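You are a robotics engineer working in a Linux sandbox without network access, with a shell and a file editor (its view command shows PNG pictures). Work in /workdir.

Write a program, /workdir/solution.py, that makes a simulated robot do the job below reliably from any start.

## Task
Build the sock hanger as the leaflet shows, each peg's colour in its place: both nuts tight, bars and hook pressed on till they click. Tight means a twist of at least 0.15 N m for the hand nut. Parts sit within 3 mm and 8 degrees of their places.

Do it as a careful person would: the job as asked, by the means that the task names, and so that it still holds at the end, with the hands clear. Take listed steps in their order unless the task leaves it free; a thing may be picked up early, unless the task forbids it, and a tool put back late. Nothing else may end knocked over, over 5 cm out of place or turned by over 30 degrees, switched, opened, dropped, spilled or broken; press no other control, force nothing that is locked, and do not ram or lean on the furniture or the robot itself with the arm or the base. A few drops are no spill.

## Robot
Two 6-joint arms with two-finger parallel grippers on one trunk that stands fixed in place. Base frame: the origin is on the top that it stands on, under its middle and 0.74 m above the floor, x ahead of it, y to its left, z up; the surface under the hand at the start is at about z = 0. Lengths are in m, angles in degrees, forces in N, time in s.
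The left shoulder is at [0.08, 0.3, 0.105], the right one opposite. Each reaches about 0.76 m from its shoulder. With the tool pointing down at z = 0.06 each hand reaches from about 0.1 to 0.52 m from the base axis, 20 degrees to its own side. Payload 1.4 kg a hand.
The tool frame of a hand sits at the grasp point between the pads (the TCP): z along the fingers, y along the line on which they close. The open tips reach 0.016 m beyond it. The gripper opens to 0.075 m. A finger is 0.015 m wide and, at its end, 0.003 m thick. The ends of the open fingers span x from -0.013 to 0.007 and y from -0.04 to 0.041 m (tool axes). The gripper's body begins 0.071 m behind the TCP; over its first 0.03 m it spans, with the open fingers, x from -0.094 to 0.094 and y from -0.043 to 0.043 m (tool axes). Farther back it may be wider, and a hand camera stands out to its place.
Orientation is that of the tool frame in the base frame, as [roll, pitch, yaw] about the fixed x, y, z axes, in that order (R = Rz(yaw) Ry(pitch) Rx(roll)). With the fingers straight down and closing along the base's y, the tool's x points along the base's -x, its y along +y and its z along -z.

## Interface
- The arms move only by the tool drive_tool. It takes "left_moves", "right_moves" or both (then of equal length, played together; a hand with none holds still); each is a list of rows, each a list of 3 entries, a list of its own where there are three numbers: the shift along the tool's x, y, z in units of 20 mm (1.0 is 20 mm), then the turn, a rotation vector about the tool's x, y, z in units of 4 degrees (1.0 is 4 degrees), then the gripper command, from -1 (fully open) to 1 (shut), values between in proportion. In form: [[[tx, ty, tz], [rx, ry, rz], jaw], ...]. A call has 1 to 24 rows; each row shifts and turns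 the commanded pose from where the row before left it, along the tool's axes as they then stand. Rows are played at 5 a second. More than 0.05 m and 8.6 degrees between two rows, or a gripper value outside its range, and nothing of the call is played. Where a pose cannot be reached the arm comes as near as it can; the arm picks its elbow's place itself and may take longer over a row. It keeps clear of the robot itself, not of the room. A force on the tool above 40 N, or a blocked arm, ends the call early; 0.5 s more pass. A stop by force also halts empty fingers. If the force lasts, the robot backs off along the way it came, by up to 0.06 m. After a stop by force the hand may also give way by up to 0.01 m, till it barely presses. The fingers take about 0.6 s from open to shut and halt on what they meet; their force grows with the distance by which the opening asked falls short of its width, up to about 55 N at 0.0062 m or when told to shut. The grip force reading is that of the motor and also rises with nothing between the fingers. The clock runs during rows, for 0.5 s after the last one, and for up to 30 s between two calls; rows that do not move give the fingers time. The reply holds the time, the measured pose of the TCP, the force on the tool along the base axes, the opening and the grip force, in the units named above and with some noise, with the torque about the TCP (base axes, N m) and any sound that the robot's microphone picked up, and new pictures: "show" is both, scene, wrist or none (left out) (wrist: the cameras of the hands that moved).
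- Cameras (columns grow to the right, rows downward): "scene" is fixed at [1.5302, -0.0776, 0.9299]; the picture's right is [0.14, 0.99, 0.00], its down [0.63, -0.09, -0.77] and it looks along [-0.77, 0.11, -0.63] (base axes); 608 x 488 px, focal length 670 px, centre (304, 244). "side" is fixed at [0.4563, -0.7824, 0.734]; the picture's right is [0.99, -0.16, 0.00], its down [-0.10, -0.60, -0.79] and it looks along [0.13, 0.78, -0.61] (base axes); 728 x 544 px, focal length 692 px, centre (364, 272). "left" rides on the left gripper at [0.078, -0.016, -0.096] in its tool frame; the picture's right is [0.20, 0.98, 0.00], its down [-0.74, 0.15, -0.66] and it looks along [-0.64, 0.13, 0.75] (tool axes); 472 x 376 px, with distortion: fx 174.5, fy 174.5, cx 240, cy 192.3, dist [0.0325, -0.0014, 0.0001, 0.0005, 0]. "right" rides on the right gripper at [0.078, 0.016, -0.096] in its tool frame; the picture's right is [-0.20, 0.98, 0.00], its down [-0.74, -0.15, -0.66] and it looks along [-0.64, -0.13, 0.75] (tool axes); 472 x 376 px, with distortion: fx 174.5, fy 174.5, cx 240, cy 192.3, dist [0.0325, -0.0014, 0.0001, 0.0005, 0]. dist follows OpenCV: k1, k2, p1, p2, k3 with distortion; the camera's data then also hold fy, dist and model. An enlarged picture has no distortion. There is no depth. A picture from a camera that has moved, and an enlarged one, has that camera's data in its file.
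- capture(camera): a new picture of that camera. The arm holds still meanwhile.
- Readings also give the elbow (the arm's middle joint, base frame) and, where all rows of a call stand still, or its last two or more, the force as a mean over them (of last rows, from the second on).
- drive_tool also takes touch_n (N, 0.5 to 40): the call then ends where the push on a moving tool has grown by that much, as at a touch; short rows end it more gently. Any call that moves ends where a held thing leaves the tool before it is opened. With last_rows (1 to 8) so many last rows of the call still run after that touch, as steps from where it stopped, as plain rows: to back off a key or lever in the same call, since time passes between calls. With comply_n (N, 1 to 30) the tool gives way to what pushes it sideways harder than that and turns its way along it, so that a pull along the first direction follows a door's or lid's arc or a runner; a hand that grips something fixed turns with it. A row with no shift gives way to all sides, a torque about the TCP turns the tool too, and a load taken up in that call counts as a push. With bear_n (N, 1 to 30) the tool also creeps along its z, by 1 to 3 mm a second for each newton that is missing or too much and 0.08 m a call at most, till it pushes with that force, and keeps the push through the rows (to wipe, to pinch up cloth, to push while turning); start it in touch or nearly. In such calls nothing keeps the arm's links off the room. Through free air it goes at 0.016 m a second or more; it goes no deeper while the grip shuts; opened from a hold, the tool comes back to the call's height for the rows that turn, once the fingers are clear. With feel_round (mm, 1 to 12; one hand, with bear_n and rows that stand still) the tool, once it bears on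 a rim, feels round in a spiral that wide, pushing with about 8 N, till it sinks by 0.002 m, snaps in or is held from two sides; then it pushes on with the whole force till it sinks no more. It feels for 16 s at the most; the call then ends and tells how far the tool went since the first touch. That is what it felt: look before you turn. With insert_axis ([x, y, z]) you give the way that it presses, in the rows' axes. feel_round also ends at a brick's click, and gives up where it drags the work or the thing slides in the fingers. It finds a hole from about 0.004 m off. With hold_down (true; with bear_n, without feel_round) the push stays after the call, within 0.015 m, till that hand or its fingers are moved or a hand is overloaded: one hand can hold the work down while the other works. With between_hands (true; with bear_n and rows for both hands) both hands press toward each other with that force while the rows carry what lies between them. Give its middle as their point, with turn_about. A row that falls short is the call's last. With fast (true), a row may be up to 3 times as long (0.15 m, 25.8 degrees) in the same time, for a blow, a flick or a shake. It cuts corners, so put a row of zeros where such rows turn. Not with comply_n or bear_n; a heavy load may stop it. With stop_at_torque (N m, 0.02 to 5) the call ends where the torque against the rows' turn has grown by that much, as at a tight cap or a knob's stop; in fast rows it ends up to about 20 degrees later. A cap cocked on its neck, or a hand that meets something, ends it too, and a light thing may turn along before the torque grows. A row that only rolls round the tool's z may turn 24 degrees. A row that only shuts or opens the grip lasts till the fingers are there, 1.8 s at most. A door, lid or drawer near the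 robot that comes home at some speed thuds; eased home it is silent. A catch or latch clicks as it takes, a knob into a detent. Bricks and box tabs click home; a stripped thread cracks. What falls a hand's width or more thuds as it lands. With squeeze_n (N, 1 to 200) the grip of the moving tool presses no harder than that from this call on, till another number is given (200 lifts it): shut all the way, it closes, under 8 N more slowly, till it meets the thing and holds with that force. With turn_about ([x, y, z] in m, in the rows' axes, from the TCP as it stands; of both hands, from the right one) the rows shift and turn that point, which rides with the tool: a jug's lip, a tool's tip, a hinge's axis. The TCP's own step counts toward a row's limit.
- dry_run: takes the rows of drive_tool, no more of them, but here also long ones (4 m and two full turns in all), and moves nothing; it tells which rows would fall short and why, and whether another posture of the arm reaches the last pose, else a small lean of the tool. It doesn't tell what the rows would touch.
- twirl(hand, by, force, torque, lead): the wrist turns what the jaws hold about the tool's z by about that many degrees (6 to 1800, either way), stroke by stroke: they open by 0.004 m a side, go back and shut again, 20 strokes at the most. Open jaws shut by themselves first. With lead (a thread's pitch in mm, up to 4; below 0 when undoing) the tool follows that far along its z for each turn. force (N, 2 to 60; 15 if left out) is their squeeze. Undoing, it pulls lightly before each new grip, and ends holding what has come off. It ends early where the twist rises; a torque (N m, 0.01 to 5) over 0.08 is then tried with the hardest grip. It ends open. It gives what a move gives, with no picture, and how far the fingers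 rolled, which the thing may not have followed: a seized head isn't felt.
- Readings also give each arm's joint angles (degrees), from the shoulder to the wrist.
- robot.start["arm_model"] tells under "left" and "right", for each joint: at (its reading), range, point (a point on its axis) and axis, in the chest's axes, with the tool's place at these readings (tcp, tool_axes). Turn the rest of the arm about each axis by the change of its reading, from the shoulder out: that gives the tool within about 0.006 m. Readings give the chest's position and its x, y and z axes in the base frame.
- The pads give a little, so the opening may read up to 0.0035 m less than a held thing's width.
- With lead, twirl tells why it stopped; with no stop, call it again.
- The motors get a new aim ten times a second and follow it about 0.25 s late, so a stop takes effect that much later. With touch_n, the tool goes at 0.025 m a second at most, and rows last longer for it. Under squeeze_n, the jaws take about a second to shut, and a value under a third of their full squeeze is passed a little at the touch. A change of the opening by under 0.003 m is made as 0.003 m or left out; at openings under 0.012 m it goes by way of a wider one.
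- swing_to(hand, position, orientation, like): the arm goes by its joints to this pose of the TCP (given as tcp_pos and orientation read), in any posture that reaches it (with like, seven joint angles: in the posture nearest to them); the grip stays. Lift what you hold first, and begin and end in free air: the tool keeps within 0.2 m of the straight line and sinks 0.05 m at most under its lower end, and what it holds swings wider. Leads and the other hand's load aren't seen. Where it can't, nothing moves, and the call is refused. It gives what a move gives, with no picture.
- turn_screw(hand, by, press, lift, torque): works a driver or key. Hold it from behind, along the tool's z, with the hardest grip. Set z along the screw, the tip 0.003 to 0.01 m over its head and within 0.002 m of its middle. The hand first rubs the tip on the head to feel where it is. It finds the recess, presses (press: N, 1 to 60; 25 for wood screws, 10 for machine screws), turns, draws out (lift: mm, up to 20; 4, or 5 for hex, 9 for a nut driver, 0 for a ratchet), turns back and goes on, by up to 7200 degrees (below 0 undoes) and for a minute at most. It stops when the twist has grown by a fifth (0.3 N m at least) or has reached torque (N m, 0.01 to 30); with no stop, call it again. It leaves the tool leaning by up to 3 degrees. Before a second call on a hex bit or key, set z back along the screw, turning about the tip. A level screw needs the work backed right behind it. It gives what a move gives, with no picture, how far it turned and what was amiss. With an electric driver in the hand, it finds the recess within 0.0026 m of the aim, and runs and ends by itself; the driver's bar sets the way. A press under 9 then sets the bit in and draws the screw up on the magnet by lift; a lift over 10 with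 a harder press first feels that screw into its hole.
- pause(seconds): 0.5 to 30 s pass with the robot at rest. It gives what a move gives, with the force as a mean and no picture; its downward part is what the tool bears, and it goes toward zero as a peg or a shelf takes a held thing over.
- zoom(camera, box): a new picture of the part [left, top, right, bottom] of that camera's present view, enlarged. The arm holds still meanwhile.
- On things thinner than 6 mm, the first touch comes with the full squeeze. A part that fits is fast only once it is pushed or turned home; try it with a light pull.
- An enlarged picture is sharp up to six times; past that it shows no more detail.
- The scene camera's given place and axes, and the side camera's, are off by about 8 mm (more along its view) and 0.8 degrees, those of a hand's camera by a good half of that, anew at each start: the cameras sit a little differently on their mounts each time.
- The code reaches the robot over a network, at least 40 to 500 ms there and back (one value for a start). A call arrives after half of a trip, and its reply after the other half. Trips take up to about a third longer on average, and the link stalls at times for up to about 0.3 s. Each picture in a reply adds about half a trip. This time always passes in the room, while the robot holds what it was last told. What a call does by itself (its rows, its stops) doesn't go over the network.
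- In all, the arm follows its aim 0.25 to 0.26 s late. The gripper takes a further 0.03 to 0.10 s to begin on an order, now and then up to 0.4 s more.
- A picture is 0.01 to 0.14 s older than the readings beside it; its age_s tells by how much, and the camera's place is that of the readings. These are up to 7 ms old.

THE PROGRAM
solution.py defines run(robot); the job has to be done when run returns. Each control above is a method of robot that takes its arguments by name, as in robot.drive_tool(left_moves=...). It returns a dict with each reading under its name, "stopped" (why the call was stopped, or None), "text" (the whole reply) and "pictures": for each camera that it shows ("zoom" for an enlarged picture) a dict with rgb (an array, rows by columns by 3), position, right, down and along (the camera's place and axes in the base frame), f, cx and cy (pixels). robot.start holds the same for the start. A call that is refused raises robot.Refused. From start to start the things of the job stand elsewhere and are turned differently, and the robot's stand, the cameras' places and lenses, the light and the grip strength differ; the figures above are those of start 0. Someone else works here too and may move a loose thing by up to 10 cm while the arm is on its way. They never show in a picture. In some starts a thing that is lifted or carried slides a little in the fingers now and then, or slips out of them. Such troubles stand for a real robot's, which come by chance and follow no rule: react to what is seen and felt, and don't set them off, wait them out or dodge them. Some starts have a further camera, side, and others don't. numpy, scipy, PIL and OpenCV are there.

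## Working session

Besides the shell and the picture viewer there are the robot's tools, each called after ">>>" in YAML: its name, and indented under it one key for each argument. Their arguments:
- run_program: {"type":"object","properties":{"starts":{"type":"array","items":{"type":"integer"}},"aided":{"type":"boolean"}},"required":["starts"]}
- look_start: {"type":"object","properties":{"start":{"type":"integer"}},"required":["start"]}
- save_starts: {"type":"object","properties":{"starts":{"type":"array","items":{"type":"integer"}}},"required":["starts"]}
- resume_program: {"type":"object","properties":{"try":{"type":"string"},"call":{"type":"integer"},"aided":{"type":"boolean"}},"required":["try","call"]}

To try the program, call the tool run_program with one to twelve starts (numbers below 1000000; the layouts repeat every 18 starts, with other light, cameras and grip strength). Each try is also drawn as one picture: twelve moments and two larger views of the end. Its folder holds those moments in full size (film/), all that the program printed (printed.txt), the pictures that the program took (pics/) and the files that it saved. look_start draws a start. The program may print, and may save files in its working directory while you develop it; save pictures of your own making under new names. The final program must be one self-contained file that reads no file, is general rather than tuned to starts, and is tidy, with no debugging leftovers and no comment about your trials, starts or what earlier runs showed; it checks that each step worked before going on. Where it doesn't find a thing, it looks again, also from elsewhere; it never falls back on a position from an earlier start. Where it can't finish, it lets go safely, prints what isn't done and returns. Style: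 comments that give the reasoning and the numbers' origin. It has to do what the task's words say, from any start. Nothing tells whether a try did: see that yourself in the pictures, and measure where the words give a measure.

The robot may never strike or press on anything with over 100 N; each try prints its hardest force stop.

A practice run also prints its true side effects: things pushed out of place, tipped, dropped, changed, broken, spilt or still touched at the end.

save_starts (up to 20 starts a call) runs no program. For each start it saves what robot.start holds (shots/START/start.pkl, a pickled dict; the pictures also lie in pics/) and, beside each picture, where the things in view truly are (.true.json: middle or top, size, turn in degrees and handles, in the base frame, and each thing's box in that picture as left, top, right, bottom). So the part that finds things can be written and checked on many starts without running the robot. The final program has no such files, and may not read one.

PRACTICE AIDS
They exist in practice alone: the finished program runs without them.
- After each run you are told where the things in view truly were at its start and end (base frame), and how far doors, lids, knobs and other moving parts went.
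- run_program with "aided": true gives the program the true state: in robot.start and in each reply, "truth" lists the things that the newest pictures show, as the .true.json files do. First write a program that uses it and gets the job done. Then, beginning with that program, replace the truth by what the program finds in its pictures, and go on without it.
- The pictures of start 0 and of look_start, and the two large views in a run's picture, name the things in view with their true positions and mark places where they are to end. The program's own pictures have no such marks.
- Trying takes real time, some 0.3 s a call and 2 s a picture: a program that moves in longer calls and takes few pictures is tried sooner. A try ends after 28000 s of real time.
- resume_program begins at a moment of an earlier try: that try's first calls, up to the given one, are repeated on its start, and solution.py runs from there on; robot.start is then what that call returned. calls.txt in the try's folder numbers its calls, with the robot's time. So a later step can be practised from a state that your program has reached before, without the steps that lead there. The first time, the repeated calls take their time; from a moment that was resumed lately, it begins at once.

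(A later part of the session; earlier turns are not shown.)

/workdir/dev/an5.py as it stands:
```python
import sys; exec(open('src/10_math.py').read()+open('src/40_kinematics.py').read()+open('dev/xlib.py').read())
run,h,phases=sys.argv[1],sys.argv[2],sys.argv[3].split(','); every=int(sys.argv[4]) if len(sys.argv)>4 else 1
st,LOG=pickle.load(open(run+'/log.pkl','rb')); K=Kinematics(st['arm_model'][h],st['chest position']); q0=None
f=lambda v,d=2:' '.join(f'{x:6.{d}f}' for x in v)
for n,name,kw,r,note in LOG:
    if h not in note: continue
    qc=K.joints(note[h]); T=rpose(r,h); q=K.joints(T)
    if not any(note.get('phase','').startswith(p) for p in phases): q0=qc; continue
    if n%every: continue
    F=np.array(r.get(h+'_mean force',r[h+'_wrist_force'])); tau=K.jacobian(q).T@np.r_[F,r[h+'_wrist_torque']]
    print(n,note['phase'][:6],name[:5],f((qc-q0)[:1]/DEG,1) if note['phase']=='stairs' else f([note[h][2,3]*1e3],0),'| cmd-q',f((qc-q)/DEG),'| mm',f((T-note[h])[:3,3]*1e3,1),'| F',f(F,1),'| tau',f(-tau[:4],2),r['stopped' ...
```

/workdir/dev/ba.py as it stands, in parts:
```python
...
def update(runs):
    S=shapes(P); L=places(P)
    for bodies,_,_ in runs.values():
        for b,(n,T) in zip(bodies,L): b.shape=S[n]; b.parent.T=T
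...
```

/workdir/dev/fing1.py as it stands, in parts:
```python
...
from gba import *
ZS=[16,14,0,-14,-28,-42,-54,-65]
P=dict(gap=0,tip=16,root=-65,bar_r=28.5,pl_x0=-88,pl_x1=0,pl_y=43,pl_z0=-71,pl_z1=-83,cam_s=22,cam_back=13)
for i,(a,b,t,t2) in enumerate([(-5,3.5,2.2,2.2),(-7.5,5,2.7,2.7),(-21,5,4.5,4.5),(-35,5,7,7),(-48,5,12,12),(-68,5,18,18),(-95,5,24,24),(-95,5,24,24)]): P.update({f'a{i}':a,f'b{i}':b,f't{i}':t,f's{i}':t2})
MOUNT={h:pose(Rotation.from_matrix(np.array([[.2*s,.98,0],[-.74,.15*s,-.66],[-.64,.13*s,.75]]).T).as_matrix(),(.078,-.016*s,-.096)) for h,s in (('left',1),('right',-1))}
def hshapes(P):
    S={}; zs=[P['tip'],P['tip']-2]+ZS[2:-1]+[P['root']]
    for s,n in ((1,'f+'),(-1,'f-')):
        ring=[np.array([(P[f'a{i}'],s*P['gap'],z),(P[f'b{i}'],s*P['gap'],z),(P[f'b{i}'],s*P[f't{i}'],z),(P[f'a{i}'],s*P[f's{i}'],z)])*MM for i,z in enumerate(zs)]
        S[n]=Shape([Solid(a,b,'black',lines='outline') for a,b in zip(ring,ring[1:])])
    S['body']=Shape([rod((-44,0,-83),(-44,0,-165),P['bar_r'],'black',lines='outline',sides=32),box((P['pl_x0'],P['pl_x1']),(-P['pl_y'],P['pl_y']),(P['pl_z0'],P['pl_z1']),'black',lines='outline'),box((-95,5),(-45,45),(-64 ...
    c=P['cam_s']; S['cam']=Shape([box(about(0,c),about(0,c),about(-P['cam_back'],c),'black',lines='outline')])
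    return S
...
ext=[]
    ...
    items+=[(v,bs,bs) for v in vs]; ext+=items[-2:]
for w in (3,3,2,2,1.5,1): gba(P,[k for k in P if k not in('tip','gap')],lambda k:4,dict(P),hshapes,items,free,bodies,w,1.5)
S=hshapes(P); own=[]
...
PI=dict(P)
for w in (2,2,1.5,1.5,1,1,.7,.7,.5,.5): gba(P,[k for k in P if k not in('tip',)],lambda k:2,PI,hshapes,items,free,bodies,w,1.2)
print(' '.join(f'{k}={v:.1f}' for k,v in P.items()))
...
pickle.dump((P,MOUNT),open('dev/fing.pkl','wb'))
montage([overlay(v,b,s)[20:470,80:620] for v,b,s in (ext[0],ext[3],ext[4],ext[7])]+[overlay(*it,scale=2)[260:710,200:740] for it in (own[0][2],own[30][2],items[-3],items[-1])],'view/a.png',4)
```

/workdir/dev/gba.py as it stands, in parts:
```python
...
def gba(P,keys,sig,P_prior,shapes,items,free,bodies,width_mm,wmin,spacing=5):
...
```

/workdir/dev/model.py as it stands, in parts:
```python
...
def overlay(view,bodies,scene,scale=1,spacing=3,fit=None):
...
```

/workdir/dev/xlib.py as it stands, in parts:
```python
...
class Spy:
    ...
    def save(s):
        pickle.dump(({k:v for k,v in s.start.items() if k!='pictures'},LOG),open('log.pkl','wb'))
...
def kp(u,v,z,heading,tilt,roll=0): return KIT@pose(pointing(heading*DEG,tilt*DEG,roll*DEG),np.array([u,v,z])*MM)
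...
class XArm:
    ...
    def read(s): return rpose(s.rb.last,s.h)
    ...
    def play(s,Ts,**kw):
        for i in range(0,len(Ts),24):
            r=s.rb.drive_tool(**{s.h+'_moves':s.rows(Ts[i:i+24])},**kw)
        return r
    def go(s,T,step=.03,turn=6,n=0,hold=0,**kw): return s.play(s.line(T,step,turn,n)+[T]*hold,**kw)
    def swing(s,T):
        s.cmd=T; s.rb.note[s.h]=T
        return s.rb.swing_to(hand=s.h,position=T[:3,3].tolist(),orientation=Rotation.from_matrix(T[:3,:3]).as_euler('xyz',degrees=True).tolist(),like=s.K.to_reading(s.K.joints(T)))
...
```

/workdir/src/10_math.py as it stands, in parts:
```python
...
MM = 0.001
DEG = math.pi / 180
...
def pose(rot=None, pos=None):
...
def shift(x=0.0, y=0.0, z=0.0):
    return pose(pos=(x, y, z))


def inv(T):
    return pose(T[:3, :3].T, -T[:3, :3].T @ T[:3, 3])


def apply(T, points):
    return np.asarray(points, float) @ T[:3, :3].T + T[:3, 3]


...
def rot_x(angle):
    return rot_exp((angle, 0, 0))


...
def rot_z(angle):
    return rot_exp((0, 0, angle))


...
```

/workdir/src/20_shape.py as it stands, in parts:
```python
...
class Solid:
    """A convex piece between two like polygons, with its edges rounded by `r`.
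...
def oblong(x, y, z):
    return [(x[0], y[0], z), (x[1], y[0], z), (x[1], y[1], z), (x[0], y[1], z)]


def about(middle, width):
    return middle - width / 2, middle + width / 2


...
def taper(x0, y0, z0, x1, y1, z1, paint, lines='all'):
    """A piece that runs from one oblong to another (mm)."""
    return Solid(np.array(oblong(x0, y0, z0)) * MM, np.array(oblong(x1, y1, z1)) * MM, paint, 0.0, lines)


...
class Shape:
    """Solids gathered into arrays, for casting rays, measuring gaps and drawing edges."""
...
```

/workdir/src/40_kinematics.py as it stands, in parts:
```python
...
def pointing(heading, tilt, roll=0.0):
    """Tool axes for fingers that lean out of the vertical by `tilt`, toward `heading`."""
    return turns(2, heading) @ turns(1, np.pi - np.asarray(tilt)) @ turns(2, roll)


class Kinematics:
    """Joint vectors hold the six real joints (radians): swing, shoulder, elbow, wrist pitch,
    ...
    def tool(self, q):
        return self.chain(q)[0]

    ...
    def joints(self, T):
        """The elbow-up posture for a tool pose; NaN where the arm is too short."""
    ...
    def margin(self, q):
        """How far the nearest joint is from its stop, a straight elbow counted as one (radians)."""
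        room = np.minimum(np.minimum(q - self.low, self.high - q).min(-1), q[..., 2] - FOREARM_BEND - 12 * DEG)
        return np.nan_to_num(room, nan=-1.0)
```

View /workdir/view/a.png

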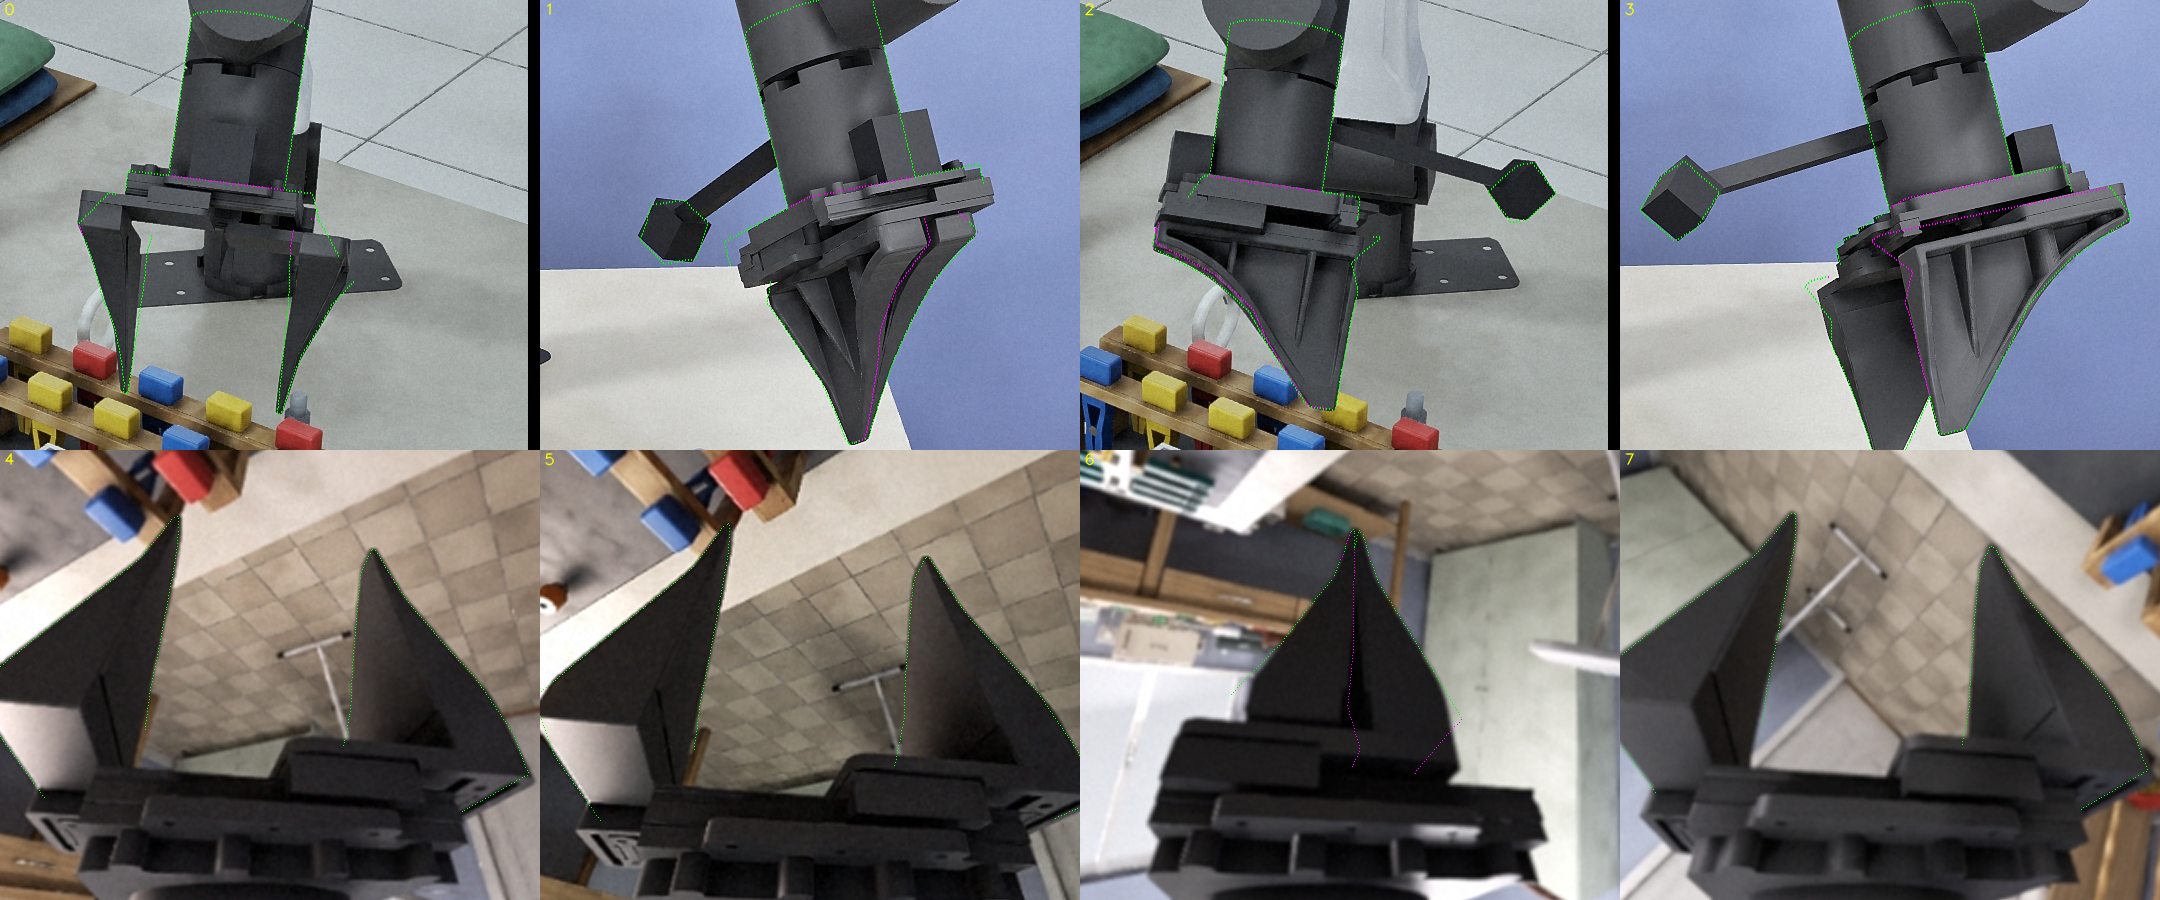

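```bash
cd /workdir && python3 - <<'EOF'
s=open('dev/fing1.py').read()
s=s.replace("ZS=[16,14,0,-14,-28,-42,-54,-65]","ZS=[16,14,0,-14,-28,-42,-55,-65]")
s=s.replace("P.update({f'a{i}':a,f'b{i}':b,f't{i}':t,f's{i}':t2})","P.update({f'a{i}':a,f'b{i}':b,f't{i}':t+1,f'g{i}':[0,0,.5,1,2,3,5,5][i]})")
s=s.replace("[(P[f'a{i}'],s*P['gap'],z),(P[f'b{i}'],s*P['gap'],z),(P[f'b{i}'],s*P[f't{i}'],z),(P[f'a{i}'],s*P[f's{i}'],z)]","[(P[f'a{i}'],s*P[f'g{i}'],z),(P[f'b{i}'],s*P[f'g{i}'],z),(P[f'b{i}'],s*P[f't{i}'],z),(P[f'a{i}'],s*P[f't{i}'],z)]")
s=s.replace("Solid(a,b,'black',lines='outline') for a,b in zip(ring,ring[1:])","Solid(a,b,'black',lines='outline' if a[0,2]>-.05 else 'none') for a,b in zip(ring,ring[1:])")
s=s.replace("root=-65,","root=-65,").replace("k not in('tip',)","k not in('tip','root')").replace("k not in('tip','gap')","k not in('tip','root')")
s=s.replace("for w in (2,2,1.5,1.5,1,1,.7,.7,.5,.5)","for w in (2,2,1.5,1.5,1,1,.7,.7,.7,.5,.5,.5,.5)")
s=s.replace("(ext[0],ext[3],ext[4],ext[7])]+[overlay(*it,scale=2)[260:710,200:740] for it in (own[0][2],own[30][2],items[-3],items[-1])],'view/a.png',4)","(ext[0],ext[7])]+[overlay(*it,scale=2)[260:710,200:740] for it in (own[0][2],items[-3])],'view/a.png',4,.8)")
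open('dev/fing1.py','w').write(s)
EOF
python3 dev/fing1.py | tail -4
```

```text
iter 0.5 6685 0.483 0.1
gap=0.0 tip=16.0 root=-65.0 bar_r=28.1 pl_x0=-80.5 pl_x1=-1.7 pl_y=42.8 pl_z0=-71.0 pl_z1=-83.9 cam_s=20.3 cam_back=13.5 a0=-6.1 b0=5.1 t0=2.1 g0=0.1 a1=-8.2 b1=5.5 t1=2.4 g1=0.2 a2=-20.7 b2=5.5 t2=4.6 g2=0.4 a3=-33.4 b3=5.8 t3=7.7 g3=1.3 a4=-45.4 b4=5.5 t4=13.9 g4=1.9 a5=-62.5 b5=6.1 t5=19.6 g5=3.4 a6=-97.1 b6=1.1 t6=28.2 g6=2.7 a7=-95.0 b7=5.0 t7=25.0 g7=5.0
left [-0.866  0.041  3.386 -0.034  0.036  0.033] [4.562 2.677 3.876 0.234 0.099 0.132]
right [-0.988 -0.156  2.697 -0.231  0.036 -0.041] [3.899 2.176 3.891 0.141 0.11  0.061]
```

View /workdir/view/a.png

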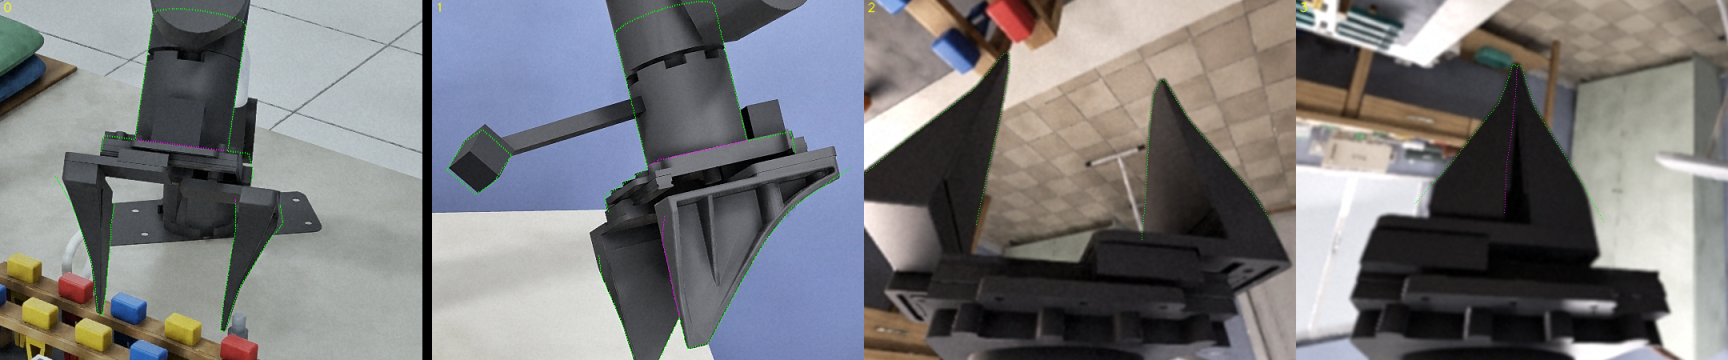

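```bash
cd /workdir
cat > src/50_things.py <<'EOF'


# ---------------------------------------------------------------- the things and the hand

# All sizes are in mm, measured on enlarged pictures. In the frames of the tray (the mat with
# its wooden holders) and of the spine, x runs along the spine, from the racks to the rails.
SPINE_TOP, MAT_TOP, RACK_TOP, RAIL_TOP = 88, 8, 76, 20
TENONS, STUD, SPINE_EYE, BAR_EYE, BEAM = (80, 135), 38, 170.1, 81.8, 14
TENON_HEIGHT, STUD_HEIGHT, PLATE, COLUMN_TOP, POST_TOP = 10, 24, 7, 46, 59
PEG_LENGTH, PEG_HEAD, NUT_HEIGHT = 58, 15, 22
RACK_ROWS, RACK_PITCH = (-228, -272), 46


def eye(x, y, z, wall, paint):
    return [box(x, (y[0], y[0] + wall), z, paint, 0.7), box(x, (y[1] - wall, y[1]), z, paint, 0.7),
            box((x[0], x[0] + wall), y, z, paint, 0.7), box((x[1] - wall, x[1]), y, z, paint, 0.7)]


def hole(x, z, radius):
    return rod((x, 0, z - 0.1), (x, 0, z + 0.02), radius, 'hole', lines='outline')


def tray_shape():
    solids = [box(about(0, 740), about(0, 255), (-3, MAT_TOP), 'mat', 3.5),
              box(about(0, 860), (-330, 190), (-5, 0), 'table', lines='none')]
    for side in (-1, 1):
        block = about(side * 107.5, 16.2)
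        solids += [box(block, about(0, 40.2), (MAT_TOP, SPINE_TOP - BEAM), 'wood', 0.5),
                   box(block, (10.35, 20.1), (71, 84), 'wood', 0.5), box(block, (-20.1, -10.35), (71, 84), 'wood', 0.5),
                   box((211.7, 358), about(side * 45, 10.6), (MAT_TOP, RAIL_TOP), 'wood', 0.5)]
        solids += [box(about(x, 20), (side * 118, side * 109.8), (MAT_TOP, 74), 'wood', 0.5) for x in RACK_ROWS]
    return Shape(solids + [box(about(x, 20.2), about(0, 236), (68, RACK_TOP), 'wood', 0.5) for x in RACK_ROWS])


def spine_shape():
    solids = [box(about(0, 323), about(0, 20.6), (-BEAM, 0), 'white', 1.9)]
    for side in (-1, 1):
        solids += eye(about(side * SPINE_EYE, 19.4), about(0, 25.4), (-BEAM, 0), 3.7, 'white')
        x = side * STUD
        solids += [rod((x, 0, 0), (x, 0, 22.2), 2.9, 'brass'), rod((x, 0, 22.2), (x, 0, STUD_HEIGHT), 2.9, 'brass', 2)]
        for x in side * np.array(TENONS):
            solids += [box(about(x, 8), about(0, 8), (-1, 8), 'white', lines='outline'),
                       taper(about(x, 8), about(0, 8), 8, about(x, 6.3), about(0, 6.3), TENON_HEIGHT, 'white')]
    return Shape(solids)


def bar_shape():
    solids = [box(about(0, 12.9), about(0, 140), (0, BEAM), 'teal', 1.6),
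              box(about(0, 17), about(0, 16.3), (0, BEAM), 'teal', 0.7)]
    for side in (-1, 1):
        solids += eye(about(0, 19.7), about(side * BAR_EYE, 25.7), (0, BEAM), 4, 'teal')
    return Shape(solids)


def peg_shape(paint):
    widths = [(17.3, 0), (17.3, 16.7), (11.4, 34.8), (13.15, 42.2), (7.65, PEG_LENGTH)]
    return Shape([box(about(0, 13.7), about(0, 23.6), (0, PEG_HEAD), paint, 1.8)] +
                 [taper(about(0, 10.3), about(0, w0), -z0, about(0, 10.3), about(0, w1), -z1, paint)
                  for (w0, z0), (w1, z1) in zip(widths, widths[1:])])


def nut_shape():
    return Shape([rod((0, 0, 0), (0, 0, 7), 7.1, 'steel'), rod((0, 0, 7), (0, 0, 21), 11, 'orange', sides=24),
                  rod((0, 0, 21), (0, 0, NUT_HEIGHT), 11, 'orange', 10.2, sides=24), hole(0, NUT_HEIGHT, 3)])


def post_shape():
    return Shape([box(about(0, 100), about(0, 22.2), (0, PLATE), 'grey', 0.5),
                  rod((0, 0, PLATE), (0, 0, COLUMN_TOP), 7.5, 'grey'), rod((0, 0, COLUMN_TOP), (0, 0, 57.5), 5, 'grey'),
                  rod((0, 0, 57.5), (0, 0, POST_TOP), 5, 'grey', 4.1), hole(-STUD, PLATE, 3.4), hole(STUD, PLATE, 3.4)])


def hook_shape():
    bend = [(19.2 * math.cos(a), 0, 58.4 + 19.2 * math.sin(a)) for a in np.linspace(239.5, -21, 11) * DEG]
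    wire = [(0, 0, 20.5), (0, 0, 33.2)] + bend
    return Shape([rod((0, 0, 0), (0, 0, 20.5), 11, 'white')] +
                 [rod(a, b, 4, 'white', sides=12, lines='outline') for a, b in zip(wire, wire[1:])])


# The leaflet's frame lies under the middle of its front edge, with y to the reader.
LEAFLET_WIDTH, LEAFLET_SLOPE, LEAFLET_DEPTH, LEAFLET_LEAN, BOARD = 420, 297, 190, 30 * DEG, 3
LEAFLET_BOARD = pose(rot_x(LEAFLET_LEAN), (0, 0, 3 * MM))


def leaflet_shape():
    across = about(0, LEAFLET_WIDTH)
    board = box(across, (-BOARD, 0), (0, LEAFLET_SLOPE), 'paper', lines='outline')
    return Shape([Solid(*np.split(apply(LEAFLET_BOARD, board.corners), 2), 'paper', lines='outline'),
                  box(across, (-LEAFLET_DEPTH, 0), (0, 3), 'paper', lines='none'),
                  taper(about(0, 260), (-185, -181), 3, about(0, 260), (-110, -106), 180, 'paper', 'none')])


SHAPES = {'tray': tray_shape(), 'spine': spine_shape(), 'bar': bar_shape(), 'nut': nut_shape(),
          'post': post_shape(), 'hook': hook_shape(), 'leaflet': leaflet_shape(),
          **{paint: peg_shape(paint) for paint in ('blue', 'yellow', 'red')}}

# Sections of a finger along the tool's z: z, both ends in x, inner and outer face from the pad.
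FINGER = [(13, -5.2, 6, 0.1, 2.1), (11, -7.3, 6.4, 0.2, 2.4), (-3, -19.8, 6.4, 0.4, 4.6),
          (-17, -32.5, 6.6, 1.2, 7.7), (-31, -44.5, 6.5, 2, 13.9), (-45, -61.6, 7, 3.3, 19.6),
          (-58, -95, 5, 4, 28), (-69, -95, 5, 4, 28)]
TIP, FULL_OPENING = 16, 75 * MM  # the tips touch things a little beyond where they are seen to end


def finger_shape(side):
    rings = [np.array(oblong((x0, x1), (side * y0, side * y1), z)) * MM for z, x0, x1, y0, y1 in FINGER]
    return Shape([Solid(a, b, 'black', lines='outline' if b[0, 2] > -50 * MM else 'none')
                  for a, b in zip(rings, rings[1:])])


def palm_shape(mount):
    """The gripper's body, and the camera on its stalk: a 20 mm cube just behind the lens."""
    cube = box(about(0, 21), about(0, 21), about(-15.5, 21), 'black').corners
    return Shape([box((-95, 7), about(0, 90), (-88, -67), 'black', lines='none'),
                  rod((-44, 0, -88), (-44, 0, -195), 28.2, 'black', lines='outline'),
                  rod((-20, 0, -116), apply(mount, cube.mean(0)) / MM, 6, 'black', sides=4, lines='none'),
                  Solid(*np.split(apply(mount, cube), 2), 'black', lines='none')])


FINGER_SHAPES = {side: finger_shape(side) for side in (-1, 1)}


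def skin(shape, spacing):
    """Points along the edges of a shape, about `spacing` apart."""
    count = np.ceil(np.linalg.norm(shape.b - shape.a, axis=1) / spacing).astype(int) + 1
    edge = np.repeat(np.arange(len(count)), count)
    part = (np.arange(len(edge)) - np.repeat(np.cumsum(count) - count, count)) / (count[edge] - 1)
    points = shape.a[edge] + part[:, None] * (shape.b - shape.a)[edge] + shape.r[edge, None] * (shape.n1 + shape.n2)[edge]
    cells = np.floor(points / (0.6 * spacing))
    order = np.argsort(-np.linalg.norm(points - points.mean(0), axis=1))
    return points[order][np.unique(cells[order], axis=0, return_index=True)[1]]
EOF
cat > dev/feas.py <<'EOF'
import sys,pickle,time,itertools
exec(''.join(open(f'src/{f}.py').read() for f in ('10_math','20_shape','30_vision','40_kinematics','50_things')))
np.set_printoptions(precision=1,suppress=True,linewidth=190)
st=pickle.load(open('shots/1/start.pkl','rb')); MOUNT=pickle.load(open('dev/fing.pkl','rb'))[1]
K={h:Kinematics(st['arm_model'][h],st['chest position']) for h in MOUNT}
KIT=pose(rot_z(-45*DEG),(0.5165,-0.0075,0))
at=lambda u,v,z,a=0:KIT@pose(rot_z(a*DEG),np.array([u,v,z])*MM)
PALM={h:skin(palm_shape(MOUNT[h]),.012) for h in MOUNT}; FING={s:np.r_[skin(FINGER_SHAPES[s],.007),np.array([(-5,0,16),(6,0,16),(-5,3*s,16),(6,3*s,16)])*MM] for s in (-1,1)}
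print(len(PALM['left']),len(FING[1]))
def clear(h,T,w,bodies):
    pts=apply(T,np.concatenate([PALM[h]]+[FING[s]+[0,s*w/2,0] for s in (-1,1)])); best=(pts[:,2].min(),'table')
    for n,B in bodies:
        g=SHAPES[n].gap(apply(inv(B),pts),.03); i=g.argmin()
        if g[i]<best[0]: best=(g[i],n+('/palm' if i<len(PALM[h]) else '/finger'))
    return best
ROW=[['blue','yellow','yellow','blue','blue'],['yellow','red','blue','yellow','red']]
pegs={(r,i):(ROW[r][i],at(RACK_ROWS[r],46*(i-2),76)) for r in (0,1) for i in range(5)}
bars={i:('bar',at(222.7+41*i,0,20)) for i in range(4)}
base=[('tray',KIT),('spine',at(0,0,88))]; hook=[('hook',at(-335.2,-85,8))]; post=[('post',at(-335.3,55,8,90))]
built=[('bar',at(u,0,88)) for u in (-135,-80,80,135)]+[('post',at(0,0,88)),('nut',at(38,0,95)),('nut',at(-38,0,95))]
def table(title,h,B,point,heading,w,bodies,lifts,tilts=range(10,81,5)):
    out=[]
    for t in tilts:
        T=B@pose(pointing(heading*DEG,t*DEG),np.array(point)*MM)
        m=min(K[h].margin(K[h].joints(shift(0,0,l*MM)@T)) for l in lifts)/DEG
        if m>0: c=clear(h,T,w*MM,bodies); out.append(f'{t}:m{m:.0f},c{c[0]*1e3:.0f}'+(c[1][:2]+c[1].split('/')[-1][0] if c[0]<.004 else ''))
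    print(title,h[0],' '.join(out[:7]))
if __name__=='__main__':
  for i in (0,3):
    for v,z in ((0,16),(-55,16),(-82,16),(-82,20)): table(f'bar{i} v{v} z{z}','right',bars[i][1],(0,v,z),90,28,base+[b for k,b in bars.items() if k!=i],(0,20))
  for u in (-135,135):
    for v in (0,-55,-82): table(f'tenon{u} v{v}','right',at(u,0,88),(0,v,16),90,28,base+list(pegs.values()),(0,25))
  for u in (-135,-80,80,135):
    for h,hd in (('left',0),('right',80)): table(f'press{u}',h,at(u,0,102),(0,0,14),hd,0,base+list(pegs.values())+[b for b in built[:4] if not np.allclose(b[1],at(u,0,88))],(0,25))
  for u,v in ((-135,82),(-80,82),(80,-82),(80,82),(135,-82),(135,82),(-170,0),(170,0)):
    for h,hd,w in (('left',0,34),('right',90,24)): table(f'eye{u},{v}',h,at(u,v,102 if v else 88),(0,0,16),hd,w,base+built,(0,64))
  for k,(c,B) in pegs.items():
    for h,hd,w in (('left',0,36),('right',90,26))[k[1] in (0,1,2):]: table(f'rack{k}{c}',h,B,(0,0,16),hd,w,base+hook+[p for kk,p in pegs.items() if kk!=k],(0,66),range(25,75,5))
EOF
python3 dev/feas.py
```

```text
333 201
bar0 v0 z16 r 50:m18,c9 55:m30,c7 60:m39,c-2trp 65:m47,c-13tat 70:m50,c-25tat 75:m48,c-37tat 80:m47,c-48tat
bar0 v-55 z16 r 35:m2,c0trf 40:m21,c-0trf 45:m33,c0trf 50:m42,c1trf 55:m49,c2trf 60:m51,c-0tat 65:m48,c-13tat
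bar0 v-82 z16 r 30:m5,c10 35:m22,c10 40:m33,c10 45:m42,c9 50:m50,c9 55:m52,c9 60:m49,c-0tat
bar0 v-82 z20 r 30:m2,c12 35:m21,c12 40:m32,c11 45:m41,c10 50:m49,c10 55:m52,c10 60:m49,c4tat
bar3 v0 z16 r 80:m13,c-48tat
bar3 v-55 z16 r 65:m9,c-13tat 70:m21,c-25tat 75:m30,c-37tat 80:m34,c-48tat
bar3 v-82 z16 r 60:m8,c-0tat 65:m22,c-13tat 70:m31,c-25tat 75:m34,c-37tat 80:m32,c-48tat
bar3 v-82 z20 r 60:m7,c4tat 65:m21,c-9tat 70:m30,c-21tat 75:m34,c-33tat 80:m32,c-44tat
tenon-135 v0 r 30:m19,c-1spf 35:m33,c-1spf 40:m44,c-0spf 45:m54,c0spf 50:m62,c1spf 55:m69,c2spf 60:m70,c3spf
tenon-135 v-55 r 15:m4,c22 20:m17,c22 25:m28,c22 30:m37,c22 35:m46,c22 40:m55,c21 45:m64,c20
tenon-135 v-82 r 10:m1,c30 15:m13,c30 20:m23,c30 25:m32,c30 30:m40,c30 35:m48,c30 40:m57,c30
tenon135 v0 r 45:m20,c0spf 50:m33,c1spf 55:m43,c2spf 60:m51,c3spf 65:m59,c4spf 70:m57,c5 75:m56,c6
tenon135 v-55 r 30:m1,c22 35:m21,c22 40:m34,c21 45:m44,c20 50:m52,c19 55:m60,c19 60:m58,c19
tenon135 v-82 r 25:m3,c30 30:m22,c30 35:m34,c30 40:m43,c30 45:m52,c30 50:m59,c30 55:m59,c30
press-135 l 10:m6,c1spf 15:m15,c1spf 20:m23,c1spf 25:m30,c1spf 30:m38,c1spf 35:m46,c2spf 40:m53,c3spf
press-135 r 30:m11,c1spf 35:m28,c1spf 40:m40,c3spf 45:m50,c4spf 50:m58,c5 55:m66,c6 60:m73,c7
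press-80 l 20:m14,c1spf 25:m24,c1spf 30:m34,c1spf 35:m42,c2spf 40:m51,c3spf 45:m60,c4 50:m68,c5
press-80 r 30:m12,c1spf 35:m29,c1spf 40:m40,c3spf 45:m50,c4spf 50:m59,c5 55:m66,c6 60:m72,c7
press80 l 50:m9,c4bap 55:m26,c1bap 60:m38,c-2spp 65:m47,c-4spp 70:m54,c-5spp 75:m61,c-3spp 80:m57,c-4spp
press80 r 40:m22,c3spf 45:m36,c4spf 50:m46,c5 55:m55,c6 60:m63,c7 65:m69,c8 70:m70,c8
press135 l 65:m18,c-4spp 70:m30,c-5spp 75:m39,c-3spp 80:m45,c-4spp
press135 r 45:m22,c4spf 50:m35,c5 55:m45,c6 60:m54,c7 65:m61,c8 70:m68,c8 75:m63,c9
eye-135,82 l 20:m4,c-1baf 25:m14,c-1baf 30:m23,c-1baf 35:m31,c-1baf 40:m39,c-0baf 45:m47,c1baf 50:m55,c2baf
eye-135,82 r 50:m5,c2baf 55:m25,c2bap 60:m37,c0bap 65:m47,c-1bap 70:m55,c0bap 75:m62,c-1bap 80:m55,c-2bap
eye-80,82 l 30:m11,c-1baf 35:m26,c-1baf 40:m36,c-0baf 45:m45,c1baf 50:m54,c2baf 55:m64,c3baf 60:m63,c4baf
eye-80,82 r 50:m4,c2baf 55:m24,c2bap 60:m37,c0bap 65:m47,c-1bap 70:m55,c0bap 75:m61,c-1bap 80:m55,c-2bap
eye80,-82 l 55:m19,c1bap 60:m33,c0bap 65:m43,c1bap 70:m52,c5 75:m59,c6 80:m56,c7
eye80,-82 r 30:m16,c2baf 35:m27,c2baf 40:m36,c2baf 45:m45,c2baf 50:m54,c2baf 55:m63,c2baf 60:m61,c3baf
eye80,82 l 60:m8,c0bap 65:m25,c1bap 70:m36,c5 75:m45,c6 80:m51,c7
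eye80,82 r 60:m13,c0bap 65:m28,c-1bap 70:m39,c0bap 75:m47,c-1bap 80:m53,c-2bap
eye135,-82 l 65:m11,c4baf 70:m26,c5 75:m36,c6 80:m44,c7
eye135,-82 r 35:m12,c2baf 40:m27,c2baf 45:m38,c2baf 50:m47,c2baf 55:m55,c2baf 60:m56,c3baf 65:m54,c4baf
eye135,82 l 75:m15,c6 80:m27,c7
eye135,82 r 65:m10,c-1bap 70:m25,c0bap 75:m35,c-1bap 80:m43,c-2bap
eye-170,0 l 10:m4,c4 15:m12,c4 20:m19,c4 25:m26,c4 30:m33,c4 35:m40,c4 40:m47,c4
eye-170,0 r 35:m17,c-1spf 40:m32,c-0spf 45:m43,c0spf 50:m52,c1spf 55:m61,c2spf 60:m68,c3spf 65:m65,c4spf
eye170,0 l 75:m9,c-4spp 80:m22,c-4spp
eye170,0 r 50:m0,c1spf 55:m22,c2spf 60:m34,c3spf 65:m44,c4spf 70:m52,c5 75:m53,c4baf 80:m51,c2baf
rack(0, 0)blue r 25:m23,c3trf 30:m31,c3trf 35:m40,c3trf 40:m48,c3trf 45:m56,c3trf 50:m61,c3trf 55:m55,c3trf
rack(0, 1)yellow r 25:m9,c3trf 30:m25,c3trf 35:m35,c3trf 40:m45,c3trf 45:m54,c3trf 50:m63,c3trf 55:m66,c3trf
rack(0, 2)yellow r 35:m13,c3trf 40:m29,c3trf 45:m41,c3trf 50:m51,c3trf 55:m59,c3trf 60:m66,c3trf 65:m67,c4trf
rack(0, 3)blue l 25:m28,c-1trf 30:m34,c-1trf 35:m39,c-1trf 40:m46,c-0trf 45:m47,c0trf 50:m42,c1trf 55:m37,c2trf
rack(0, 3)blue r 45:m17,c2blp 50:m32,c1blp 55:m43,c-2trp 60:m52,c-2blp 65:m60,c-0trp 70:m66,c0trp
rack(0, 4)blue l 25:m25,c-1trf 30:m31,c-1trf 35:m37,c-1trf 40:m43,c-0trf 45:m49,c0trf 50:m49,c1trf 55:m44,c2trf
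rack(0, 4)blue r 55:m19,c-2trp 60:m32,c-2yep 65:m43,c-0trp 70:m51,c0trp
rack(1, 0)yellow r 25:m19,c3trf 30:m29,c3trf 35:m37,c3trf 40:m46,c3trf 45:m54,c3trf 50:m63,c3trf 55:m60,c3trf
rack(1, 1)red r 30:m18,c3trf 35:m32,c3trf 40:m42,c3trf 45:m52,c3trf 50:m60,c3trf 55:m67,c3trf 60:m65,c3trf
rack(1, 2)blue r 40:m21,c3trf 45:m35,c3trf 50:m45,c3trf 55:m54,c3trf 60:m62,c3trf 65:m69,c4trf 70:m65,c1trp
rack(1, 3)yellow l 25:m27,c-1trf 30:m32,c-1trf 35:m37,c-1trf 40:m42,c-0trf 45:m41,c0trf 50:m37,c1trf 55:m33,c2trf
rack(1, 3)yellow r 45:m5,c2yep 50:m25,c1yep 55:m37,c-2trp 60:m47,c-2yep 65:m55,c-0trp 70:m62,c0trp
rack(1, 4)red l 25:m25,c-1trf 30:m30,c-1trf 35:m35,c-1trf 40:m40,c-0trf 45:m45,c0trf 50:m44,c1trf 55:m40,c2trf
rack(1, 4)red r 55:m8,c-2trp 60:m26,c-2rep 65:m37,c-0trp 70:m46,c0trp
```

```bash
cd /workdir
cat > dev/e7.py <<'EOF'
def run(robot):
    rb=Spy(robot); L=XArm(rb,'left'); R=XArm(rb,'right')
    def sw(T):
        old=L.cmd; t=rb.last['time']
        try: r=L.swing(T); print(rb.note['phase'],round(T[2,3]*1e3),'took',round(r['time']-t,1),r['left_tcp_pos'],r['left_wrist_force'],r['stopped'])
        except rb.Refused as e: L.cmd=old; print(rb.note['phase'],round(T[2,3]*1e3),'refused',e)
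    try:
        L.jaw=1; L.go(pose(pointing(0,20*DEG),(.42,.29,.21)))
        qa=np.array([-30,42,28,60,0,0])*DEG; A=L.K.tool(qa); L.go(A)
        side=np.array([.5,.866,0]); L.go(shift(*(side*.01))@A)
        for name,d in (('t03',.03),('t08',.08),('t15',.15)):
            rb.note['phase']=name
            for i in range(4): L.play([shift(*(side*d*MM*(k+1)))@L.cmd for k in range(10)])
        rb.note['phase']='swing'
        L.go(kp(-30,-60,200,5,40));L.go(kp(-30,-70,150,4,35)); L.go(kp(-30,-70,80,4,35))
        for z in (60,45,35,30,25,20,15,10,0,-15,60): sw(kp(-30,-70,z,4,35))
        rb.note['phase']='spine'
        L.go(kp(-30,-70,170,4,35)); L.go(kp(-107,0,170,0,30))
        for z in (140,125,118,112,106,100,90,140): sw(kp(-107,0,z,0,30))
        L.go(kp(-107,0,170,0,30))
    finally: rb.save()
EOF
cat src/10_math.py src/40_kinematics.py dev/xlib.py dev/e7.py > solution.py && python3 dev/mock.py | tail -1
```

```text
mock ok: calls 40 pictures 0 time 79.7
```

>>> run_program:
  starts: [2]

```text
start 2: the program ran to its end; ended at 63 s after 40 calls; force stops 0; side effects: none; picture: runs/010_start2/film.png
truly, at the start (base frame, m): hanging peg middle [0.387, 0.187, 0.055], turned 135.0 degrees; hanging peg middle [0.29, 0.089, 0.055], turned 135.0 degrees; hanging peg middle [0.324, 0.185, 0.055], turned 135.0 degrees; hanging peg middle [0.42, 0.219, 0.055], turned 135.0 degrees; hanging peg middle [0.322, 0.122, 0.055], turned 135.0 degrees; hanging peg middle [0.356, 0.218, 0.055], turned 135.0 degrees; hanging peg middle [0.259, 0.12, 0.055], turned 135.0 degrees; hanging peg middle [0.355, 0.154, 0.055], turned 135.0 degrees; hanging peg middle [0.389, 0.25, 0.055], turned 135.0 degrees; hanging peg middle [0.291, 0.153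, 0.055], turned 135.0 degrees; hanger post middle [0.318, 0.269, 0.038], turned -135.0 degrees; cross bar middle [0.761, -0.252, 0.027], turned 135.0 degrees; cross bar middle [0.732, -0.223, 0.027], turned 135.0 degrees; cross bar middle [0.703, -0.194, 0.027], turned 135.0 degrees; cross bar middle [0.674, -0.165, 0.027], turned 135.0 degrees; hand nut middle [0.608, 0.042, 0.019], turned 135.0 degrees
truly, at the end (base frame, m): hanging peg middle [0.388, 0.187, 0.055], turned 135.0 degrees; hanging peg middle [0.29, 0.089, 0.055], turned 135.0 degrees; hanging peg middle [0.324, 0.185, 0.055], turned 135.0 degrees; hanging peg middle [0.42, 0.219, 0.055], turned 135.0 degrees; hanging peg middle [0.322, 0.122, 0.055], turned 135.0 degrees; hanging peg middle [0.356, 0.218, 0.055], turned 135.0 degrees; hanging peg middle [0.259, 0.12, 0.055], turned 135.0 degrees; hanging peg middle [0.355, 0.154, 0.055], turned 135.0 degrees; hanging peg middle [0.389, 0.25, 0.055], turned 135.0 degrees; hanging peg middle [0.291, 0.153, 0.055], turned 135.0 degrees; hanger post middle [0.318, 0.269, 0.038], turned -135.0 degrees; cross bar middle [0.761, -0.252, 0.027], turned 135.0 degrees; cross bar middle [0.732, -0.223, 0.027], turned 135.0 degrees; cross bar middle [0.703, -0.194, 0.027], turned 135.0 degrees; cross bar middle [0.674, -0.165, 0.027], turned 135.0 degrees; hand nut middle [0.608, 0.042, 0.019], turned 135.0 degrees
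swing 60 took 0.9 [0.4455, -0.037, 0.0663] [1.1, -1.1, 0.7] None
swing 45 took 0.9 [0.4457, -0.0371, 0.0546] [1.0, -0.6, 1.7] None
swing 35 took 0.9 [0.446, -0.0365, 0.044] [-1.3, 2.1, 0.1] None
swing 30 took 0.9 [0.4465, -0.0376, 0.0391] [1.9, -2.7, 0.9] None
swing 25 took 0.8 [0.446, -0.0378, 0.0339] [0.1, 1.5, 1.5] None
swing 20 took 0.9 [0.4461, -0.038, 0.0335] [-1.1, 0.4, 7.2] None
swing 15 took 0.8 [0.4462, -0.0378, 0.0334] [0.6, -0.1, 7.6] None
swing 10 took 0.9 [0.4462, -0.0376, 0.033] [-2.0, 0.2, 10.7] None
swing 0 took 0.9 [0.4461, -0.0378, 0.0324] [-2.4, 2.8, 13.8] None
swing -15 took 0.8 [0.4457, -0.0375, 0.0313] [-5.7, 4.4, 18.3] None
swing 60 took 1.3 [0.4414, -0.0345, 0.0544] [-2.0, 1.7, -0.9] None
spine 140 took 0.9 [0.4408, 0.0673, 0.1346] [5.4, -3.6, 2.7] None
spine 125 took 0.9 [0.44, 0.0675, 0.1198] [1.5, -0.4, 0.1] None
spine 118 took 0.9 [0.4404, 0.068, 0.1132] [3.3, -2.5, 1.0] None
spine 112 took 0.9 [0.4415, 0.0676, 0.1096] [1.9, -2.1, 2.9] None
spine 106 took 0.8 [0.4426, 0.0671, 0.1063] [3.2, -2.5, 2.3] None
spine 100 took 0.9 [0.4431, 0.0666, 0.1038] [3.4, -1.3, 6.1] None
spine 90 took 0.9 [0.444, 0.0657, 0.1024] [-0.6, -0.4, 5.9] None
spine 140 took 0.9 [0.4401, 0.0686, 0.1435] [-1.9, 1.2, -2.5] None
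```

```bash
cd /workdir && python3 dev/an5.py runs/010_start2 left t0,t1,swing,spine | cut -c1-125
```

```text
4 t03 drive    253 | cmd-q   0.38   0.13   1.02  -0.45   0.36   0.31 | mm   -2.3   -2.0    6.5 | F   -4.2    1.9   -2.8 | tau
5 t03 drive    253 | cmd-q   0.38   0.07   1.12  -0.49   0.36   0.32 | mm   -2.2   -2.1    6.5 | F   -4.1    1.7   -2.7 | tau
6 t03 drive    253 | cmd-q   0.40  -0.01   1.30  -0.59   0.38   0.33 | mm   -2.3   -2.3    6.6 | F   -4.0    1.6   -2.7 | tau
7 t03 drive    253 | cmd-q   0.48  -0.21   1.70  -0.79   0.51   0.44 | mm   -2.3   -2.7    6.7 | F   -3.7    1.6   -2.4 | tau
8 t08 drive    253 | cmd-q   0.31  -0.45   2.22  -1.06   0.49   0.34 | mm   -1.4   -1.4    6.9 | F    0.4   -0.5    0.3 | tau
9 t08 drive    253 | cmd-q   0.27  -1.02   3.31  -1.68   0.45   0.31 | mm   -1.0   -1.2    6.7 | F   -2.7    0.2   -1.5 | tau
10 t08 drive    253 | cmd-q   0.28  -1.20   3.33  -1.93   0.46   0.31 | mm   -1.3   -1.1    4.5 | F   -2.0    0.6   -1.8 | ta
11 t08 drive    253 | cmd-q   0.25  -1.52   4.27  -2.34   0.44   0.30 | mm   -1.1   -1.0    6.2 | F   -0.9    0.0    0.2 | ta
12 t15 drive    253 | cmd-q   0.38  -1.13   3.15  -1.81   0.54   0.38 | mm   -1.7   -1.9    4.3 | F   -3.0    2.4   -2.5 | ta
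13 t15 drive    253 | cmd-q   0.41  -1.92   2.11  -1.88   0.50   0.36 | mm   -1.0   -2.7   -9.9 | F    7.2   -4.1    3.3 | ta
14 t15 drive    253 | cmd-q   0.36  -1.84   2.93  -2.28   0.46   0.33 | mm   -1.6   -2.0   -5.1 | F    2.2   -0.8    1.7 | ta
15 t15 drive    253 | cmd-q   0.53  -2.73   5.68  -3.34   0.66   0.46 | mm   -1.4   -3.3    0.8 | F    0.9   -0.6    0.8 | ta
16 swing drive    200 | cmd-q  -0.15  -1.26   1.42  -0.26  -0.26  -0.19 | mm    3.8   -2.3   -2.5 | F    0.0   -0.9   -0.6 | 
17 swing drive    150 | cmd-q  -0.03   0.55   1.34  -0.89  -0.28  -0.11 | mm   -0.2   -0.4   11.3 | F    3.5   -1.5    2.3 | 
18 swing drive     80 | cmd-q   0.22  -0.14   1.92  -1.38  -0.25  -0.07 | mm    0.4   -3.8    8.2 | F    1.8    0.3    1.8 | 
19 swing swing     60 | cmd-q   0.05   0.45   0.58  -0.63  -0.23  -0.04 | mm   -0.3   -1.2    6.3 | F    1.1   -1.1    0.7 | 
20 swing swing     45 | cmd-q   0.05   0.93   0.42  -0.56  -0.23  -0.04 | mm   -0.1   -1.3    9.6 | F    1.0   -0.6    1.7 | 
21 swing swing     35 | cmd-q  -0.02   0.84   0.52  -0.76  -0.21  -0.02 | mm    0.2   -0.7    9.0 | F   -1.3    2.1    0.1 | 
22 swing swing     30 | cmd-q   0.03   0.77   0.57  -0.54  -0.24  -0.06 | mm    0.7   -1.8    9.1 | F    1.9   -2.7    0.9 | 
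23 swing swing     25 | cmd-q   0.09   0.77   0.58  -0.64  -0.21  -0.01 | mm    0.2   -2.0    8.9 | F    0.1    1.5    1.5 | 
24 swing swing     20 | cmd-q   0.10   1.12   1.06  -1.38  -0.20  -0.00 | mm    0.3   -2.2   13.5 | F   -1.1    0.4    7.2 | 
25 swing swing     15 | cmd-q   0.07   1.56   1.47  -2.13  -0.22  -0.02 | mm    0.4   -2.0   18.4 | F    0.6   -0.1    7.6 | 
26 swing swing     10 | cmd-q   0.05   1.95   1.95  -3.00  -0.23  -0.04 | mm    0.4   -1.8   23.0 | F   -2.0    0.2   10.7 | 
27 swing swing      0 | cmd-q   0.08   3.00   2.34  -4.04  -0.21  -0.02 | mm    0.3   -2.0   32.4 | F   -2.4    2.8   13.8 | 
28 swing swing    -15 | cmd-q   0.08   4.86   2.39  -5.25  -0.21  -0.01 | mm   -0.1   -1.7   46.3 | F   -5.7    4.4   18.3 | 
29 swing swing     60 | cmd-q   0.14  -0.03  -0.89   0.02  -0.23  -0.05 | mm   -4.4    1.3   -5.6 | F   -2.0    1.7   -0.9 | 
30 spine drive    170 | cmd-q  -0.04   1.24  -1.07   1.23  -0.34  -0.20 | mm    0.0   -0.6    6.4 | F   -5.4    3.4   -2.7 | 
31 spine drive    170 | cmd-q   0.43  -0.57  -0.37   0.97   0.57   0.46 | mm    1.8   -3.4   -5.1 | F   -1.4    0.6   -1.8 | 
32 spine swing    140 | cmd-q   0.30  -1.01   0.49  -0.48   0.63   0.39 | mm   -0.0   -0.9   -5.4 | F    5.4   -3.6    2.7 | 
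33 spine swing    125 | cmd-q   0.33  -0.85   0.32  -0.46   0.65   0.42 | mm   -0.8   -0.7   -5.2 | F    1.5   -0.4    0.1 | 
34 spine swing    118 | cmd-q   0.23  -0.80   0.31  -0.41   0.58   0.35 | mm   -0.4   -0.2   -4.8 | F    3.3   -2.5    1.0 | 
35 spine swing    112 | cmd-q   0.19  -0.68   0.57  -0.39   0.52   0.27 | mm    0.7   -0.6   -2.4 | F    1.9   -2.1    2.9 | 
36 spine swing    106 | cmd-q   0.17  -0.55   0.88  -0.41   0.52   0.31 | mm    1.8   -1.1    0.3 | F    3.2   -2.5    2.3 | 
37 spine swing    100 | cmd-q   0.20  -0.09   0.83  -0.21   0.54   0.33 | mm    2.3   -1.6    3.8 | F    3.4   -1.3    6.1 | 
38 spine swing     90 | cmd-q   0.23   0.83   1.16  -0.32   0.50   0.33 | mm    3.2   -2.5   12.4 | F   -0.6   -0.4    5.9 | 
39 spine swing    140 | cmd-q   0.13   0.94  -0.74   0.63   0.44   0.31 | mm   -0.7    0.4    3.5 | F   -1.9    1.2   -2.5 | 
40 spine drive    170 | cmd-q   0.03   1.04  -1.48   1.05   0.34   0.19 | mm   -1.1    1.3    0.6 | F   -6.8    3.0   -4.0 | 
```

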